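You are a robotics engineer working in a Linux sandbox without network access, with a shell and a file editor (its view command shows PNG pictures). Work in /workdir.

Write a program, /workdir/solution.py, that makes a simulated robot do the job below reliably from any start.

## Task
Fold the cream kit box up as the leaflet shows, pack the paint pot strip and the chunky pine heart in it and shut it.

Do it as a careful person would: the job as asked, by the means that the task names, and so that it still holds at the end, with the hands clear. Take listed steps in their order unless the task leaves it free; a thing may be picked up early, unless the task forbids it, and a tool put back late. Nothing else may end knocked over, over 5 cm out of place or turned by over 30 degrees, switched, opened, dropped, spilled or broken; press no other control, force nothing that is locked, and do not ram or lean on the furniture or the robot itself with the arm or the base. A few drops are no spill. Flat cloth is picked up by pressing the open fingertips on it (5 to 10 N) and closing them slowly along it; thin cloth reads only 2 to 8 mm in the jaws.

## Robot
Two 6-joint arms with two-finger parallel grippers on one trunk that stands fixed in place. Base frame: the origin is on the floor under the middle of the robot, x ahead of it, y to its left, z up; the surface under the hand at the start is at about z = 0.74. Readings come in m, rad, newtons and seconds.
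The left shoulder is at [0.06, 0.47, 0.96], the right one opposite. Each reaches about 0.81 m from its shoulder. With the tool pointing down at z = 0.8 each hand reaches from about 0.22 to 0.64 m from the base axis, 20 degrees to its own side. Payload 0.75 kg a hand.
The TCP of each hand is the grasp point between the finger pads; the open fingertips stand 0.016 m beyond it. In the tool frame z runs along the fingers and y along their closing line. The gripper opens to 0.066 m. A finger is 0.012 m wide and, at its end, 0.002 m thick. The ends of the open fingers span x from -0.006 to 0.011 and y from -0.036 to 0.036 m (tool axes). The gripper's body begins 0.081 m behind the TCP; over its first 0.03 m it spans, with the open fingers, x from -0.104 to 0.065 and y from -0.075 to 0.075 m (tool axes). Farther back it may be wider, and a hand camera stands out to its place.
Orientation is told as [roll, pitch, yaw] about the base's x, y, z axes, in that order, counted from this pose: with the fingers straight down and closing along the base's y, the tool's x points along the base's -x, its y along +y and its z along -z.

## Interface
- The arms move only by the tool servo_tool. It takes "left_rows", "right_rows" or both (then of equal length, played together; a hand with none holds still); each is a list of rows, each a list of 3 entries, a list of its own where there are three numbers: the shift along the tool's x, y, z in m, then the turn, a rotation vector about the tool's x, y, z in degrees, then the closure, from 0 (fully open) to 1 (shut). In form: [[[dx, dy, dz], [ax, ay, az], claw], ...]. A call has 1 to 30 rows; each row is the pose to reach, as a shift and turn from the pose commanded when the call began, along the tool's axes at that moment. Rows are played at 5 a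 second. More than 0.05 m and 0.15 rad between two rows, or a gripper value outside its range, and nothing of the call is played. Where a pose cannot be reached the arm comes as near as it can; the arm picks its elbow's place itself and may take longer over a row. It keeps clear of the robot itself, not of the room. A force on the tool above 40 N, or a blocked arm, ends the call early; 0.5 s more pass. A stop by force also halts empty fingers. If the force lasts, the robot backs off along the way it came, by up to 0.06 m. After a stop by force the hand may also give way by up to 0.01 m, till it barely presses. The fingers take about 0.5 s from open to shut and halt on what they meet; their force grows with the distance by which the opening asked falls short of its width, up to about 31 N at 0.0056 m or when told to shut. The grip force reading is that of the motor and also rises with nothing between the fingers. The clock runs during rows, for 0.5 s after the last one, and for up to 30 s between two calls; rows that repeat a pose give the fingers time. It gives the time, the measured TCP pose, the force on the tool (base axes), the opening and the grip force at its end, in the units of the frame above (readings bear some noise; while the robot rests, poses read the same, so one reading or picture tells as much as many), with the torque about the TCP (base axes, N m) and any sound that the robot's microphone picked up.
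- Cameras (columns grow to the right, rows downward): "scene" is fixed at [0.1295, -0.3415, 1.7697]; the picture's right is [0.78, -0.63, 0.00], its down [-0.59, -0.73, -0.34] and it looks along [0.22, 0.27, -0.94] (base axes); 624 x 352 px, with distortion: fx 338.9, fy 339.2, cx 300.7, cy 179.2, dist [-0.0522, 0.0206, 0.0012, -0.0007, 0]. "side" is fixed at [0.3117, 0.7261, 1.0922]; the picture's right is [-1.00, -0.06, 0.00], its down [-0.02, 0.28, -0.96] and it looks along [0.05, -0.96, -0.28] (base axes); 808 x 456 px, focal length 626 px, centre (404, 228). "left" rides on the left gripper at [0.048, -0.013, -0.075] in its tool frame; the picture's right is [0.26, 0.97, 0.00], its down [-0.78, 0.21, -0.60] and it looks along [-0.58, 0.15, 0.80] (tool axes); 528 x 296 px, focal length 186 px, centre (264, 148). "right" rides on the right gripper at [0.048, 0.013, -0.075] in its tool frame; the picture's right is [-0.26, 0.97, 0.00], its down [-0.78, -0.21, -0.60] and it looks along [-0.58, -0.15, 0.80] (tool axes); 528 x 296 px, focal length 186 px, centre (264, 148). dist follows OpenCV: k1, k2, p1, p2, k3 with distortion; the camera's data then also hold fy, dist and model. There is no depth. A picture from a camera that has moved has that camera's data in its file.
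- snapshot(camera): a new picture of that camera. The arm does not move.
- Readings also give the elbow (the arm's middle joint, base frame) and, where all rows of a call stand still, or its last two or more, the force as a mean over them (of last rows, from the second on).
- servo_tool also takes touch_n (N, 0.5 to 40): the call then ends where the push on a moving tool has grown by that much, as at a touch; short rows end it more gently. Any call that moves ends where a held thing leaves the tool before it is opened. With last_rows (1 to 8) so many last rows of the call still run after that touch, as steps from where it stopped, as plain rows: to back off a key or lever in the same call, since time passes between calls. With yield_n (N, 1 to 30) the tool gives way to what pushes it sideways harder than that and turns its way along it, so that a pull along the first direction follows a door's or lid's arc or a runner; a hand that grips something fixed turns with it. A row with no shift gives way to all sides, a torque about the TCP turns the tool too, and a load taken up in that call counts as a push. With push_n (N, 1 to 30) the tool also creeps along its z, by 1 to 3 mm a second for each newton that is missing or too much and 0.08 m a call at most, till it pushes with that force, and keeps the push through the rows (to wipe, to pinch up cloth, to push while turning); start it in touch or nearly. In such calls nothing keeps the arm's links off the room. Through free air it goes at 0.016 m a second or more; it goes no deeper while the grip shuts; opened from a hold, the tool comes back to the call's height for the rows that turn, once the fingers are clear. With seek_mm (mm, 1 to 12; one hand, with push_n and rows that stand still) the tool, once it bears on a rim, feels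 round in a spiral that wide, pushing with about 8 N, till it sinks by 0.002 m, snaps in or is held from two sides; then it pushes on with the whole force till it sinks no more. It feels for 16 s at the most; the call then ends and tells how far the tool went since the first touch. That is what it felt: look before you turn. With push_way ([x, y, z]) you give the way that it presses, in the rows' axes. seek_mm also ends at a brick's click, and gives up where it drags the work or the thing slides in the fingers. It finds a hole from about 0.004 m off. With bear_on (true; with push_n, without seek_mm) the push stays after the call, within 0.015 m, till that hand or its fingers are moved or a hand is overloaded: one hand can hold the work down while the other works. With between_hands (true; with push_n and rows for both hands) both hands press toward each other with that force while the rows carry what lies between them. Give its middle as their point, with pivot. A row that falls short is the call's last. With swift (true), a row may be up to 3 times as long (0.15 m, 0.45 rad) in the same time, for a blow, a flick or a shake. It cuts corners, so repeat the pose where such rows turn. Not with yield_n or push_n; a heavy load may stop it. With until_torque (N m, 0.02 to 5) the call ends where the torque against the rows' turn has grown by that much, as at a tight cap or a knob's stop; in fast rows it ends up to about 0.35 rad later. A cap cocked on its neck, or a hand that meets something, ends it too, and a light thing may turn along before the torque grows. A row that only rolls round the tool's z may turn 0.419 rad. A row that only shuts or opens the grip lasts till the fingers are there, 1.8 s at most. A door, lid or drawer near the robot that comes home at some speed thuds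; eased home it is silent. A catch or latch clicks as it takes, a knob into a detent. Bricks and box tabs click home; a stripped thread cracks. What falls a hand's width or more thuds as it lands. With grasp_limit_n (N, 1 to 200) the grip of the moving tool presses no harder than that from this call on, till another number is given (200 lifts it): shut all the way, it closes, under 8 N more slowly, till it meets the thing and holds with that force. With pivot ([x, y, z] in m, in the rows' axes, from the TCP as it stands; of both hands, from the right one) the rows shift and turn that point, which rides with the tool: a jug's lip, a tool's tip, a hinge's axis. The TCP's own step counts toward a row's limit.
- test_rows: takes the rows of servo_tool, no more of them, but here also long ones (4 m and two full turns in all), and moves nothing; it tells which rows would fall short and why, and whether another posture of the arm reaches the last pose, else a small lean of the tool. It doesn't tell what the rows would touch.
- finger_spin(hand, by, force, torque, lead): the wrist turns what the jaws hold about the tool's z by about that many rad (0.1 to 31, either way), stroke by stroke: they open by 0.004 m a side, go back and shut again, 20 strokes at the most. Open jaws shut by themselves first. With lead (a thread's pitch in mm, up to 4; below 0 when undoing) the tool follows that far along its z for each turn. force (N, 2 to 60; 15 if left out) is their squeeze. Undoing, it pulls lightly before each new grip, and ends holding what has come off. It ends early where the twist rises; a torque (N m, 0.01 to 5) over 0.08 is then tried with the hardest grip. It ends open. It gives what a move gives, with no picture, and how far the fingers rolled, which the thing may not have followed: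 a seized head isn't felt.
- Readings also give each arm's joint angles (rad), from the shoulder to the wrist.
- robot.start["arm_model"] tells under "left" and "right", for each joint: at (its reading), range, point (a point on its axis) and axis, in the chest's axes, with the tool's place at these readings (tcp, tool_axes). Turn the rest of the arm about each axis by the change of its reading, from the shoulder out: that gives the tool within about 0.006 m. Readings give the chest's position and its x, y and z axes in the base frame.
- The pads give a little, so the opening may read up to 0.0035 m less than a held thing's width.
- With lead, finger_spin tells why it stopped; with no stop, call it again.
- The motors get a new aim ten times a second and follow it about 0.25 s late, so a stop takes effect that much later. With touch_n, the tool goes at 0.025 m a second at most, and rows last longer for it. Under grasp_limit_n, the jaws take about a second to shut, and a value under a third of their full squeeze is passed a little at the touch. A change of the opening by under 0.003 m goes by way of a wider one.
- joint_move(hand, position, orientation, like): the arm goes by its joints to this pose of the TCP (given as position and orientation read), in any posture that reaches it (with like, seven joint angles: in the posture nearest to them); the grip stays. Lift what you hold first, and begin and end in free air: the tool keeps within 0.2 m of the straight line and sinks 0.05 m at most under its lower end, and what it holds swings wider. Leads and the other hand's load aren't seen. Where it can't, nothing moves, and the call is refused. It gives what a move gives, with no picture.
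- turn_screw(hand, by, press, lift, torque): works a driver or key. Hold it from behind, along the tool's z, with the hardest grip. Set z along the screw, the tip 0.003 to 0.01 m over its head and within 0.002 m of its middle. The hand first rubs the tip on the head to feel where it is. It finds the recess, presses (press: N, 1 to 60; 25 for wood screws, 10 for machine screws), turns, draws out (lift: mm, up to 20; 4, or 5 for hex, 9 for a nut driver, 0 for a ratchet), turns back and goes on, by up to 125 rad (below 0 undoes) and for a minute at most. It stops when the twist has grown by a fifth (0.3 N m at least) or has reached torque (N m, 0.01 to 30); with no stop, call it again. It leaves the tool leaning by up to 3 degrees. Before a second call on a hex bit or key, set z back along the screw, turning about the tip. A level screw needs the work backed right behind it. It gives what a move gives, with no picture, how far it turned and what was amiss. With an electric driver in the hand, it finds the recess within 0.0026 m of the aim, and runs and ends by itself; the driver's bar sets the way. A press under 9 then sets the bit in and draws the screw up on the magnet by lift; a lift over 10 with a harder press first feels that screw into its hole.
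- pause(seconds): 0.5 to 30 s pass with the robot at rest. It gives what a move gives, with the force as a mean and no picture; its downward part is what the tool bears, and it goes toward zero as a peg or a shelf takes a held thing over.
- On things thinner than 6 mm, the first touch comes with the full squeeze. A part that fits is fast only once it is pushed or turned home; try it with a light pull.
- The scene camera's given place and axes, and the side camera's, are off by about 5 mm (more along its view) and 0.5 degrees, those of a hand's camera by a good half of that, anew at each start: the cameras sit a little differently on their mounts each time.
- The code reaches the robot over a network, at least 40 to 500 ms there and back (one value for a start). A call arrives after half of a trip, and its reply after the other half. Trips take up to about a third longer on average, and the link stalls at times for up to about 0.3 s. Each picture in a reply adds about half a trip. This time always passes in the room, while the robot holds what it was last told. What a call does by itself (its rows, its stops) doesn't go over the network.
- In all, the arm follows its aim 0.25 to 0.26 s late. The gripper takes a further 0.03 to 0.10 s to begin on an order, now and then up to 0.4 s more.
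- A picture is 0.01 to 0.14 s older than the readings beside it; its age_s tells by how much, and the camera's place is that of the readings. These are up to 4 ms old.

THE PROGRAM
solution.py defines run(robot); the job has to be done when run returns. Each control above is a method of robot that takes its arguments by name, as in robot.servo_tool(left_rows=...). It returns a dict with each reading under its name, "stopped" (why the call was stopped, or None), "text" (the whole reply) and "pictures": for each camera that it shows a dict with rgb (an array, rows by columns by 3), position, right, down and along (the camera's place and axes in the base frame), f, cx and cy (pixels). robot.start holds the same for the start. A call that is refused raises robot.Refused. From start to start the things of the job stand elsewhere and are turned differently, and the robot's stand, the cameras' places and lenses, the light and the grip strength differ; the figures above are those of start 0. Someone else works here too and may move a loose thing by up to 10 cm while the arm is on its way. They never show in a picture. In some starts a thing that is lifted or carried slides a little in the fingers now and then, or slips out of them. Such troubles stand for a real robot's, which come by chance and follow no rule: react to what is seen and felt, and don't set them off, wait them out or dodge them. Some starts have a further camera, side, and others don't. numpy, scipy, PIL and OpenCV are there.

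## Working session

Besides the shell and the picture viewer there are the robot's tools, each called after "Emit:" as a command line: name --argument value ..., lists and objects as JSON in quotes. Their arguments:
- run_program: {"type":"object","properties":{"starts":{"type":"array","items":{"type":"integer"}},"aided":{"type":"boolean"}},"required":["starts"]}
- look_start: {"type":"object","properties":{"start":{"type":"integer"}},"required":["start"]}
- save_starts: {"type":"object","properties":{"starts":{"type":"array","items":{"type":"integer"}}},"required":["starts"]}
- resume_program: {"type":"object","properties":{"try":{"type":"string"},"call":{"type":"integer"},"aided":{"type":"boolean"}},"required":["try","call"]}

Start 0 reads:
t: 0.0
left_position: [0.3259, 0.1364, 1.0581]
left_orientation: [0.014, 0.01, -0.004]
left_wrist_force: [0.2, 0.2, 0.1]
left_moment: [0.02, 0.01, 0.0]
left_opening: 0.066
left_grip_force: 0.0
left_joint angles: [0.897, 0.246, 0.0, 1.251, 0.0, 1.66, 0.894]
left_elbow: [0.1418, 0.3684, 1.2345]
right_position: [0.2616, -0.1214, 1.0744]
right_orientation: [-0.012, 0.009, 0.004]
right_wrist_force: [-0.3, -0.5, 0.9]
right_moment: [-0.01, 0.02, -0.06]
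right_opening: 0.0661
right_grip_force: 0.1
right_joint angles: [1.045, 0.162, 0.0, 1.316, 0.003, 1.679, 1.04]
right_elbow: [0.1118, -0.3784, 1.2479]
chest position: [-0.0002, 0.0, 0.9599]
chest axes: [[1.0, 0.0, 0.0], [0.0, 1.0, 0.0], [0.0, 0.0, 1.0]]
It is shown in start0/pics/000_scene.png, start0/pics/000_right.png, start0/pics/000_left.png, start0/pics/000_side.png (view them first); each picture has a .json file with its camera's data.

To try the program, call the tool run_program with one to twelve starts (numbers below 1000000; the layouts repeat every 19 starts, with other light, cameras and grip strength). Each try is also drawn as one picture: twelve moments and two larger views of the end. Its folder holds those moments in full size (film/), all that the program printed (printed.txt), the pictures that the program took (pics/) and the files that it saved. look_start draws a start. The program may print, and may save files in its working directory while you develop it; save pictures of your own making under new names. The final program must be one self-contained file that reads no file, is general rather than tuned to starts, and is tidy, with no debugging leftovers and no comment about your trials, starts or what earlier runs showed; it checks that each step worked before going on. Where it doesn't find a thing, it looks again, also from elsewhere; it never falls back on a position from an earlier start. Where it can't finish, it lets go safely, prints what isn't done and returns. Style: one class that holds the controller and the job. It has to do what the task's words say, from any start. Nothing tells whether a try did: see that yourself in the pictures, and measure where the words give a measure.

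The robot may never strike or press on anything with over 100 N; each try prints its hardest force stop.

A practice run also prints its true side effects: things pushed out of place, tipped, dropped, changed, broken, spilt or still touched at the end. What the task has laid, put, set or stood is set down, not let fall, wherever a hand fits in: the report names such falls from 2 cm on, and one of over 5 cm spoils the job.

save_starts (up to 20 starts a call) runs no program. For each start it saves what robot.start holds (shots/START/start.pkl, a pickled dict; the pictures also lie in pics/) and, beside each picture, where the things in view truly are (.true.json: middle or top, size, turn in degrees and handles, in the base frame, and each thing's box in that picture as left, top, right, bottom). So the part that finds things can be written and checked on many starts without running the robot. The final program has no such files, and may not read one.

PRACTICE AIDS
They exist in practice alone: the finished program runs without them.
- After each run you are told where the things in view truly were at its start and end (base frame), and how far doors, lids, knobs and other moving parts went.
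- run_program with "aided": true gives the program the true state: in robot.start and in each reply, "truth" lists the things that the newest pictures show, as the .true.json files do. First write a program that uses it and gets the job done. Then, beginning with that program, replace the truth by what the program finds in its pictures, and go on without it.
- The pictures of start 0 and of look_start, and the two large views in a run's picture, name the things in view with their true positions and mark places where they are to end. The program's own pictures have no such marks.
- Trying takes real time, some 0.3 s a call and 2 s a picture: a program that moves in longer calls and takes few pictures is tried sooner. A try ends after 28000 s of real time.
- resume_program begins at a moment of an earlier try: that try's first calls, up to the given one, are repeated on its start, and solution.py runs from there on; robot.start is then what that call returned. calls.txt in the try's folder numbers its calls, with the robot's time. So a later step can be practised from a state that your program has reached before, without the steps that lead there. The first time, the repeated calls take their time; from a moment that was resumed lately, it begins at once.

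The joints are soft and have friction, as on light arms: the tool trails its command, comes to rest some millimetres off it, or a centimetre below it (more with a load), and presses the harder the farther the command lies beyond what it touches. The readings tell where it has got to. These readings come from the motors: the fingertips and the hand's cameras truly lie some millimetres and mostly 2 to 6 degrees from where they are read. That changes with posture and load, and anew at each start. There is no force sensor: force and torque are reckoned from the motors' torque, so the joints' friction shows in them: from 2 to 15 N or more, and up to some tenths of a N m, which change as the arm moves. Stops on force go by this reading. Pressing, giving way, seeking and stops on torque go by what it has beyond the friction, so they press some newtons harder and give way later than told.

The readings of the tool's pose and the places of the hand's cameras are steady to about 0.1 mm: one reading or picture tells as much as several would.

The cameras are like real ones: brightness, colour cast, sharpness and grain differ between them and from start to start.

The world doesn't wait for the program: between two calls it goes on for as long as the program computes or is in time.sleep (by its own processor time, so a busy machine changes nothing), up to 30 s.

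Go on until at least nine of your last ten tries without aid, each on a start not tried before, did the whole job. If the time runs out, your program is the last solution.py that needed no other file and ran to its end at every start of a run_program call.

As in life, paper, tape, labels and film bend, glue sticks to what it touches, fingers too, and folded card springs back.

```bash
cd /workdir; ls -laR . | head -60; cat start0/pics/*.json; nproc; free -g; python3 -V; pip list 2>/dev/null
```

```text
.:
total 16
drwxr-xr-x  4 agent agent 4096 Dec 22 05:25 .
drwxr-xr-x 22 root  root  4096 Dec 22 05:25 ..
drwxr-xr-x  2 agent agent 4096 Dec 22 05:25 pics
drwxr-xr-x  3 agent agent 4096 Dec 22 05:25 start0

./pics:
total 8
drwxr-xr-x 2 agent agent 4096 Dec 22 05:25 .
drwxr-xr-x 4 agent agent 4096 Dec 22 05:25 ..

./start0:
total 12
drwxr-xr-x 3 agent agent 4096 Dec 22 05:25 .
drwxr-xr-x 4 agent agent 4096 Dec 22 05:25 ..
drwxr-xr-x 2 agent agent 4096 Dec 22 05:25 pics

./start0/pics:
total 1196
drwxr-xr-x 2 agent agent   4096 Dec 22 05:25 .
drwxr-xr-x 3 agent agent   4096 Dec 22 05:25 ..
-rw-r--r-- 1 agent agent    198 Jan  1  1970 000_left.json
-rw-r--r-- 1 agent agent 211668 Jan  1  1970 000_left.png
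-rw-r--r-- 1 agent agent    200 Jan  1  1970 000_right.json
-rw-r--r-- 1 agent agent 221919 Jan  1  1970 000_right.png
-rw-r--r-- 1 agent agent    276 Jan  1  1970 000_scene.json
-rw-r--r-- 1 agent agent 305228 Jan  1  1970 000_scene.png
-rw-r--r-- 1 agent agent    198 Jan  1  1970 000_side.json
-rw-r--r-- 1 agent agent 451413 Jan  1  1970 000_side.png
{"position": [0.2789, 0.1225, 1.1324], "right": [-0.2531, 0.9673, 0.0154], "down": [0.7825, 0.1952, 0.5912], "along": [0.5689, 0.1617, -0.8064], "f": 186.5, "cx": 264.0, "cy": 148.0, "age_s": 0.023}{"position": [0.2141, -0.1075, 1.1492], "right": [0.252, 0.9676, -0.0143], "down": [0.7821, -0.1949, 0.5919], "along": [0.5699, -0.1603, -0.8059], "f": 186.5, "cx": 264.0, "cy": 148.0, "age_s": 0.048}{"position": [0.1295, -0.3415, 1.7697], "right": [0.776, -0.6307, 0.0], "down": [-0.5928, -0.7293, -0.3415], "along": [0.2154, 0.265, -0.9399], "f": 338.9, "cx": 300.7, "cy": 179.2, "fy": 339.2, "dist": [-0.0522, 0.0206, 0.0012, -0.0007, 0], "model": "radial", "age_s": 0.039}{"position": [0.3117, 0.7261, 1.0922], "right": [-0.9984, -0.0563, 0.0], "down": [-0.0156, 0.2761, -0.961], "along": [0.0541, -0.9595, -0.2765], "f": 626.4, "cx": 404.0, "cy": 228.0, "age_s": 0.023}2
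               total        used        free      shared  buff/cache   available
Mem:               3           0           3           0           0           3
Swap:              0           0           0
Python 3.13.15
```

View /workdir/start0/pics/000_scene.png

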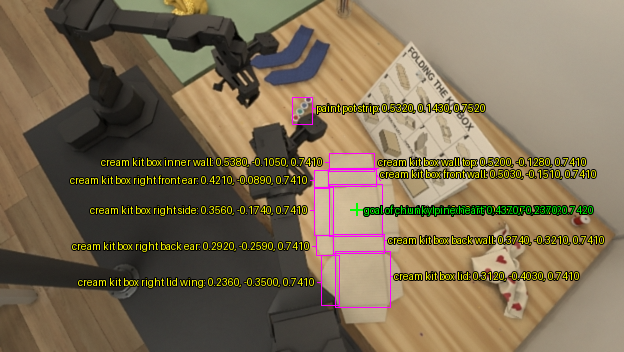

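View /workdir/start0/pics/000_side.png

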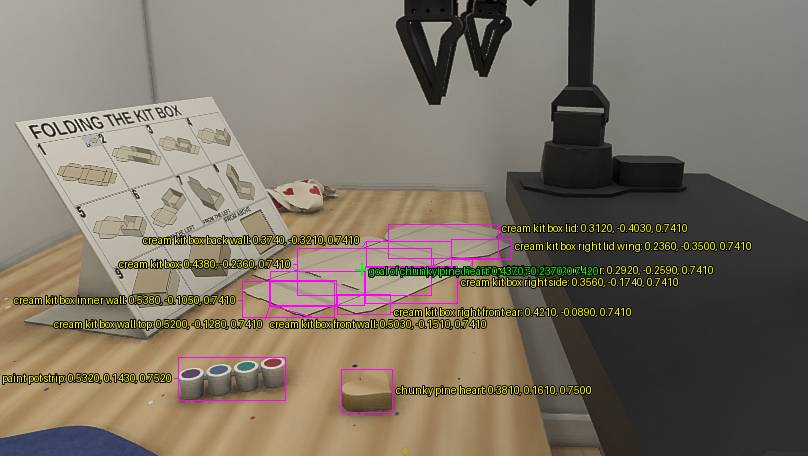

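View /workdir/start0/pics/000_left.png

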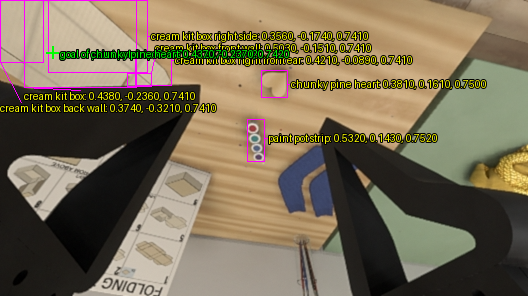

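View /workdir/start0/pics/000_right.png

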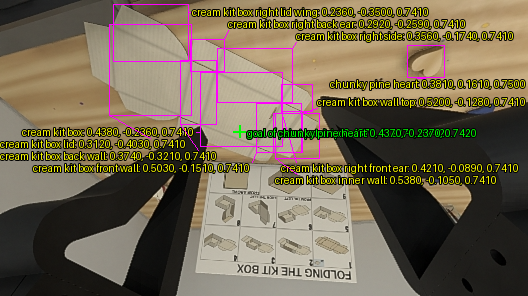

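Emit:
save_starts --starts '[0,1,2,3,4,5,6,7,8,9,10,11,12,13,14,15,16,17,18]'

```text
shots/0: start.pkl, pics/000_scene.true.json, pics/000_right.true.json, pics/000_left.true.json, pics/000_side.true.json
shots/1: start.pkl, pics/000_scene.true.json, pics/000_right.true.json, pics/000_left.true.json, pics/000_side.true.json
shots/2: start.pkl, pics/000_scene.true.json, pics/000_right.true.json, pics/000_left.true.json, pics/000_side.true.json
shots/3: start.pkl, pics/000_scene.true.json, pics/000_right.true.json, pics/000_left.true.json, pics/000_side.true.json
shots/4: start.pkl, pics/000_scene.true.json, pics/000_right.true.json, pics/000_left.true.json, pics/000_side.true.json
shots/5: start.pkl, pics/000_scene.true.json, pics/000_right.true.json, pics/000_left.true.json, pics/000_side.true.json
shots/6: start.pkl, pics/000_scene.true.json, pics/000_right.true.json, pics/000_left.true.json, pics/000_side.true.json
shots/7: start.pkl, pics/000_scene.true.json, pics/000_right.true.json, pics/000_left.true.json, pics/000_side.true.json
shots/8: start.pkl, pics/000_scene.true.json, pics/000_right.true.json, pics/000_left.true.json, pics/000_side.true.json
shots/9: start.pkl, pics/000_scene.true.json, pics/000_right.true.json, pics/000_left.true.json, pics/000_side.true.json
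shots/10: start.pkl, pics/000_scene.true.json, pics/000_right.true.json, pics/000_left.true.json, pics/000_side.true.json
shots/11: start.pkl, pics/000_scene.true.json, pics/000_right.true.json, pics/000_left.true.json, pics/000_side.true.json
shots/12: start.pkl, pics/000_scene.true.json, pics/000_right.true.json, pics/000_left.true.json, pics/000_side.true.json
shots/13: start.pkl, pics/000_scene.true.json, pics/000_right.true.json, pics/000_left.true.json, pics/000_side.true.json
shots/14: start.pkl, pics/000_scene.true.json, pics/000_right.true.json, pics/000_left.true.json, pics/000_side.true.json
shots/15: start.pkl, pics/000_scene.true.json, pics/000_right.true.json, pics/000_left.true.json, pics/000_side.true.json
shots/16: start.pkl, pics/000_scene.true.json, pics/000_right.true.json, pics/000_left.true.json, pics/000_side.true.json
shots/17: start.pkl, pics/000_scene.true.json, pics/000_right.true.json, pics/000_left.true.json, pics/000_side.true.json
shots/18: start.pkl, pics/000_scene.true.json, pics/000_right.true.json, pics/000_left.true.json, pics/000_side.true.json
```

```bash
cd /workdir; ls -R shots/0; cat shots/0/pics/000_scene.true.json; echo; python3 -c "
import pickle
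d=pickle.load(open('shots/0/start.pkl','rb'))
for k,v in d.items():
    if k=='pictures':
        for c,p in v.items(): print(c,{a:(b if a!='rgb' else b.shape) for a,b in p.items()})
    else: print(k,':',v)
"; python3 -c "
import numpy, scipy, cv2, PIL; print(numpy.__version__, scipy.__version__, cv2.__version__, PIL.__version__)
import importlib
for m in ['matplotlib','mujoco','torch','sklearn','numba','skimage']:
    try: importlib.import_module(m); print(m,'ok')
    except Exception as e: print(m,'no')
"; which gcc g++ cc
```

```text
shots/0:
pics
start.pkl

shots/0/pics:
000_left.json
000_left.png
000_left.true.json
000_right.json
000_right.png
000_right.true.json
000_scene.json
000_scene.png
000_scene.true.json
000_side.json
000_side.png
000_side.true.json
{"time_s": 0.0, "things": [{"name": "cream kit box", "centre": [0.438, -0.236, 0.741], "size": [0.152, 0.161, 0.002], "yaw": 143.0, "tilt": 0, "foot_top_z": [0.74, 0.742], "box": [329, 184, 382, 236]}, {"name": "paint pot strip", "centre": [0.532, 0.143, 0.752], "size": [0.11, 0.026, 0.024], "yaw": 20.0, "tilt": 0, "foot_top_z": [0.74, 0.764], "box": [292, 97, 312, 124]}, {"name": "cream kit box inside", "top": [0.437, -0.237, 0.742], "size": [0.126, 0.126], "yaw": 143.0}, {"name": "chunky pine heart", "centre": [0.381, 0.161, 0.75], "size": [0.058, 0.05, 0.02], "yaw": -122.0, "tilt": 0, "foot_top_z": [0.74, 0.76]}, {"name": "cream kit box right side", "centre": [0.356, -0.174, 0.741], "moves": "turns", "axis": [0.6, 0.8, 0.0], "pivot": [0.377, -0.19, 0.741], "now": -0.0, "shut_open": [90.0, 0.0], "box": [314, 187, 333, 235]}, {"name": "cream kit box right back ear", "centre": [0.292, -0.259, 0.741], "handles": [[0.282, -0.279, 0.741]], "moves": "turns", "axis": [-0.8, 0.6, 0.0], "pivot": [0.309, -0.236, 0.741],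 "now": 0.0, "shut_open": [90.0, 0.0], "box": [316, 235, 333, 255]}, {"name": "cream kit box right front ear", "centre": [0.421, -0.089, 0.741], "handles": [[0.438, -0.073, 0.741]], "moves": "turns", "axis": [0.8, -0.6, 0.0], "pivot": [0.403, -0.112, 0.741], "now": -0.0, "shut_open": [90.0, 0.0], "box": [314, 170, 328, 188]}, {"name": "cream kit box back wall", "centre": [0.374, -0.321, 0.741], "moves": "turns", "axis": [-0.8, 0.6, 0.0], "pivot": [0.389, -0.3, 0.741], "now": -0.0, "shut_open": [90.0, 0.0], "box": [333, 234, 384, 253]}, {"name": "cream kit box right lid wing", "centre": [0.236, -0.35, 0.741], "handles": [[0.215, -0.35, 0.741]], "moves": "turns", "axis": [0.6, 0.8, 0.0], "pivot": [0.254, -0.36, 0.741], "now": 0.0, "shut_open": [90.0, 0.0], "box": [321, 255, 339, 305]}, {"name": "cream kit box front wall", "centre": [0.503, -0.151, 0.741], "moves": "turns", "axis": [0.8, -0.6, 0.0], "pivot": [0.487, -0.172, 0.741], "now": -0.0, "shut_open": [90.0, 0.0], "box": [328, 169, 376, 186]}, {"name": "cream kit box wall top", "centre": [0.52, -0.128, 0.741], "moves": "turns", "axis": [0.8, -0.6, 0.0], "pivot": [0.519, -0.13, 0.741], "now": -0.0, "shut_open": [90.0, 0.0], "box": [329, 168, 374, 171]}, {"name": "cream kit box inner wall", "centre": [0.538, -0.105, 0.741], "handles": [[0.548, -0.09, 0.741]], "moves": "turns", "axis": [0.8, -0.6, 0.0], "pivot": [0.522, -0.125, 0.741], "now": -0.0, "shut_open": [90.0, 0.0], "box": [329, 153, 374, 169]}, {"name": "cream kit box lid", "centre": [0.312, -0.403, 0.741], "moves": "turns", "axis": [-0.8, 0.6, 0.0], "pivot": [0.358, -0.342, 0.741], "now": 0.0, "shut_open": [90.0, 0.0], "box": [335, 251, 390, 307]}]}
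stopped : None
text : t: 0.0
left_position: [0.3259, 0.1364, 1.0581]
left_orientation: [0.014, 0.01, -0.004]
left_wrist_force: [0.2, 0.2, 0.1]
left_moment: [0.02, 0.01, 0.0]
left_opening: 0.066
left_grip_force: 0.0
left_joint angles: [0.897, 0.246, 0.0, 1.251, 0.0, 1.66, 0.894]
left_elbow: [0.1418, 0.3684, 1.2345]
right_position: [0.2616, -0.1214, 1.0744]
right_orientation: [-0.012, 0.009, 0.004]
right_wrist_force: [-0.3, -0.5, 0.9]
right_moment: [-0.01, 0.02, -0.06]
right_opening: 0.0661
right_grip_force: 0.1
right_joint angles: [1.045, 0.162, 0.0, 1.316, 0.003, 1.679, 1.04]
right_elbow: [0.1118, -0.3784, 1.2479]
chest position: [-0.0002, 0.0, 0.9599]
chest axes: [[1.0, 0.0, 0.0], [0.0, 1.0, 0.0], [0.0, 0.0, 1.0]]
t : 0.0
left_position : [0.3259, 0.1364, 1.0581]
left_orientation : [0.014, 0.01, -0.004]
left_wrist_force : [0.2, 0.2, 0.1]
left_moment : [0.02, 0.01, 0.0]
left_opening : 0.066
left_grip_force : 0.0
left_joint angles : [0.897, 0.246, 0.0, 1.251, 0.0, 1.66, 0.894]
left_elbow : [0.1418, 0.3684, 1.2345]
right_position : [0.2616, -0.1214, 1.0744]
right_orientation : [-0.012, 0.009, 0.004]
right_wrist_force : [-0.3, -0.5, 0.9]
right_moment : [-0.01, 0.02, -0.06]
right_opening : 0.0661
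right_grip_force : 0.1
right_joint angles : [1.045, 0.162, 0.0, 1.316, 0.003, 1.679, 1.04]
right_elbow : [0.1118, -0.3784, 1.2479]
chest position : [-0.0002, 0.0, 0.9599]
chest axes : [[1.0, 0.0, 0.0], [0.0, 1.0, 0.0], [0.0, 0.0, 1.0]]
scene {'position': array([ 0.1295, -0.3415,  1.7697]), 'right': array([ 0.776 , -0.6307,  0.    ]), 'down': array([-0.5928, -0.7293, -0.3415]), 'along': array([ 0.2154,  0.265 , -0.9399]), 'f': 338.9, 'cx': 300.7, 'cy': 179.2, 'fy': 339.2, 'dist': array([-0.0522,  0.0206,  0.0012, -0.0007,  0.    ]), 'model': 'radial', 'age_s': 0.039, 'rgb': (352, 624, 3)}
right {'position': array([ 0.2141, -0.1075,  1.1492]), 'right': array([ 0.252 ,  0.9676, -0.0143]), 'down': array([ 0.7821, -0.1949,  0.5919]), 'along': array([ 0.5699, -0.1603, -0.8059]), 'f': 186.5, 'cx': 264.0, 'cy': 148.0, 'age_s': 0.048, 'rgb': (296, 528, 3)}
left {'position': array([0.2789, 0.1225, 1.1324]), 'right': array([-0.2531,  0.9673,  0.0154]), 'down': array([0.7825, 0.1952, 0.5912]), 'along': array([ 0.5689,  0.1617, -0.8064]), 'f': 186.5, 'cx': 264.0, 'cy': 148.0, 'age_s': 0.023, 'rgb': (296, 528, 3)}
side {'position': array([0.3117, 0.7261, 1.0922]), 'right': array([-0.9984, -0.0563,  0.    ]), 'down': array([-0.0156,  0.2761, -0.961 ]), 'along': array([ 0.0541, -0.9595, -0.2765]), 'f': 626.4, 'cx': 404.0, 'cy': 228.0, 'age_s': 0.023, 'rgb': (456, 808, 3)}
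arm_model : {'left': {'at': [0.8978, 0.24696, 0.0, 1.2521, 0.00017, 1.66051, 0.89413], 'range': [[-3.05433, 3.05433], [-1.81514, 1.22173], [0.0, 0.0], [0.03491, 3.10669], [-3.05433, 3.05433], [-1.8326, 2.19911], [-3.05433, 3.05433]], 'point': [[0.06, 0.47, -0.0481], [0.06, 0.47, 0.0], [0.06, 0.47, 0.0], [0.1417, 0.3675, 0.2763], [0.266, 0.2115, 0.2907], [0.3282, 0.1335, 0.2979], [0.327, 0.135, 0.1931]], 'axis': [[0.0, 0.0, -1.0], [0.782, 0.6233, 0.0], [0.0, 0.0, 0.0], [0.782, 0.6233, 0.0], [-0.6217, 0.78, -0.0718], [0.782, 0.6233, -0.0002], [0.0113, -0.0138, 0.9998]], 'slides': [False, False, False, False, False, False, False], 'tcp': [0.326, 0.1363, 0.0982], 'tool_axes': [[-0.9999, 0.003, 0.0105], [0.0031, 0.9999, 0.0138], [-0.0105, 0.0138, -0.9999]]}, 'right': {'at': [1.04545, 0.16179, 0.0, 1.31633, 0.00279, 1.67883, 1.04074], 'range': [[-3.05433, 3.05433], [-1.81514, 1.22173], [0.0, 0.0], [0.03491, 3.10669], [-3.05433, 3.05433], [-1.8326, 2.19911], [-3.05433, 3.05433]], 'point': [[0.06, -0.47, -0.048], [0.06, -0.47, 0.0], [0.06, -0.47, 0.0], [0.1137, -0.3773, 0.2865], [0.2136, -0.205, 0.305], [0.2635, -0.1189, 0.3142], [0.2625, -0.1201, 0.2095]], 'axis': [[0.0, 0.0, 1.0], [-0.8651, 0.5016, 0.0], [0.0, 0.0, 0.0], [-0.8651, 0.5016, 0.0], [0.4994, 0.8614, 0.0924], [-0.8653, 0.5013, 0.0028], [-0.0101, -0.0119, -0.9999]], 'slides': [False, False, False, False, False, False, False], 'tcp': [0.2616, -0.1213, 0.1145], 'tool_axes': [[-0.9999, -0.004, 0.0094], [-0.0042, 0.9999, -0.0119], [-0.0093, -0.0119, -0.9999]]}}
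2.3.5 1.16.1 4.12.0 12.3.0
matplotlib no
mujoco ok
torch no
sklearn no
numba no
skimage nowhich: no gcc in (/usr/local/sbin:/usr/local/bin:/usr/sbin:/usr/bin:/sbin:/bin)
which: no g++ in (/usr/local/sbin:/usr/local/bin:/usr/sbin:/usr/bin:/sbin:/bin)
which: no cc in (/usr/local/sbin:/usr/local/bin:/usr/sbin:/usr/bin:/sbin:/bin)
```

```bash
cd /workdir; mkdir -p v; cat > mont.py <<'E'
import cv2, numpy as np, sys
def mont(files, cols, out, scale=1.0, label=True):
    ims=[]
    for f in files:
        im=cv2.imread(f) if isinstance(f,str) else f
        if im is None: im=np.zeros((100,100,3),np.uint8)
        if scale!=1: im=cv2.resize(im,None,fx=scale,fy=scale,interpolation=cv2.INTER_CUBIC if scale>1 else cv2.INTER_AREA)
        im=im.copy()
        if label and isinstance(f,str): cv2.putText(im,f[-28:],(3,12),cv2.FONT_HERSHEY_SIMPLEX,0.4,(0,255,255),1)
        ims.append(im)
    h=max(i.shape[0] for i in ims); w=max(i.shape[1] for i in ims)
    rows=(len(ims)+cols-1)//cols
    M=np.zeros((rows*h,cols*w,3),np.uint8)
    for k,i in enumerate(ims):
        r,c=divmod(k,cols); M[r*h:r*h+i.shape[0],c*w:c*w+i.shape[1]]=i
    cv2.imwrite(out,M)
if __name__=='__main__':
    mont(sys.argv[4:],int(sys.argv[2]),sys.argv[1],float(sys.argv[3]))
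E
python3 mont.py v/a.png 3 1 $(for i in 0 1 2 3 4 5 6 7 8; do echo shots/$i/pics/000_scene.png; done)
python3 mont.py v/b.png 3 1 $(for i in 9 10 11 12 13 14 15 16 17 18; do echo shots/$i/pics/000_scene.png; done)
python3 -c "
import cv2
im=cv2.imread('shots/0/pics/000_side.png'); cv2.imwrite('v/c.png',cv2.resize(im[80:350,0:320],None,fx=4,fy=4,interpolation=cv2.INTER_CUBIC))
"
```

```text
(no output)
```

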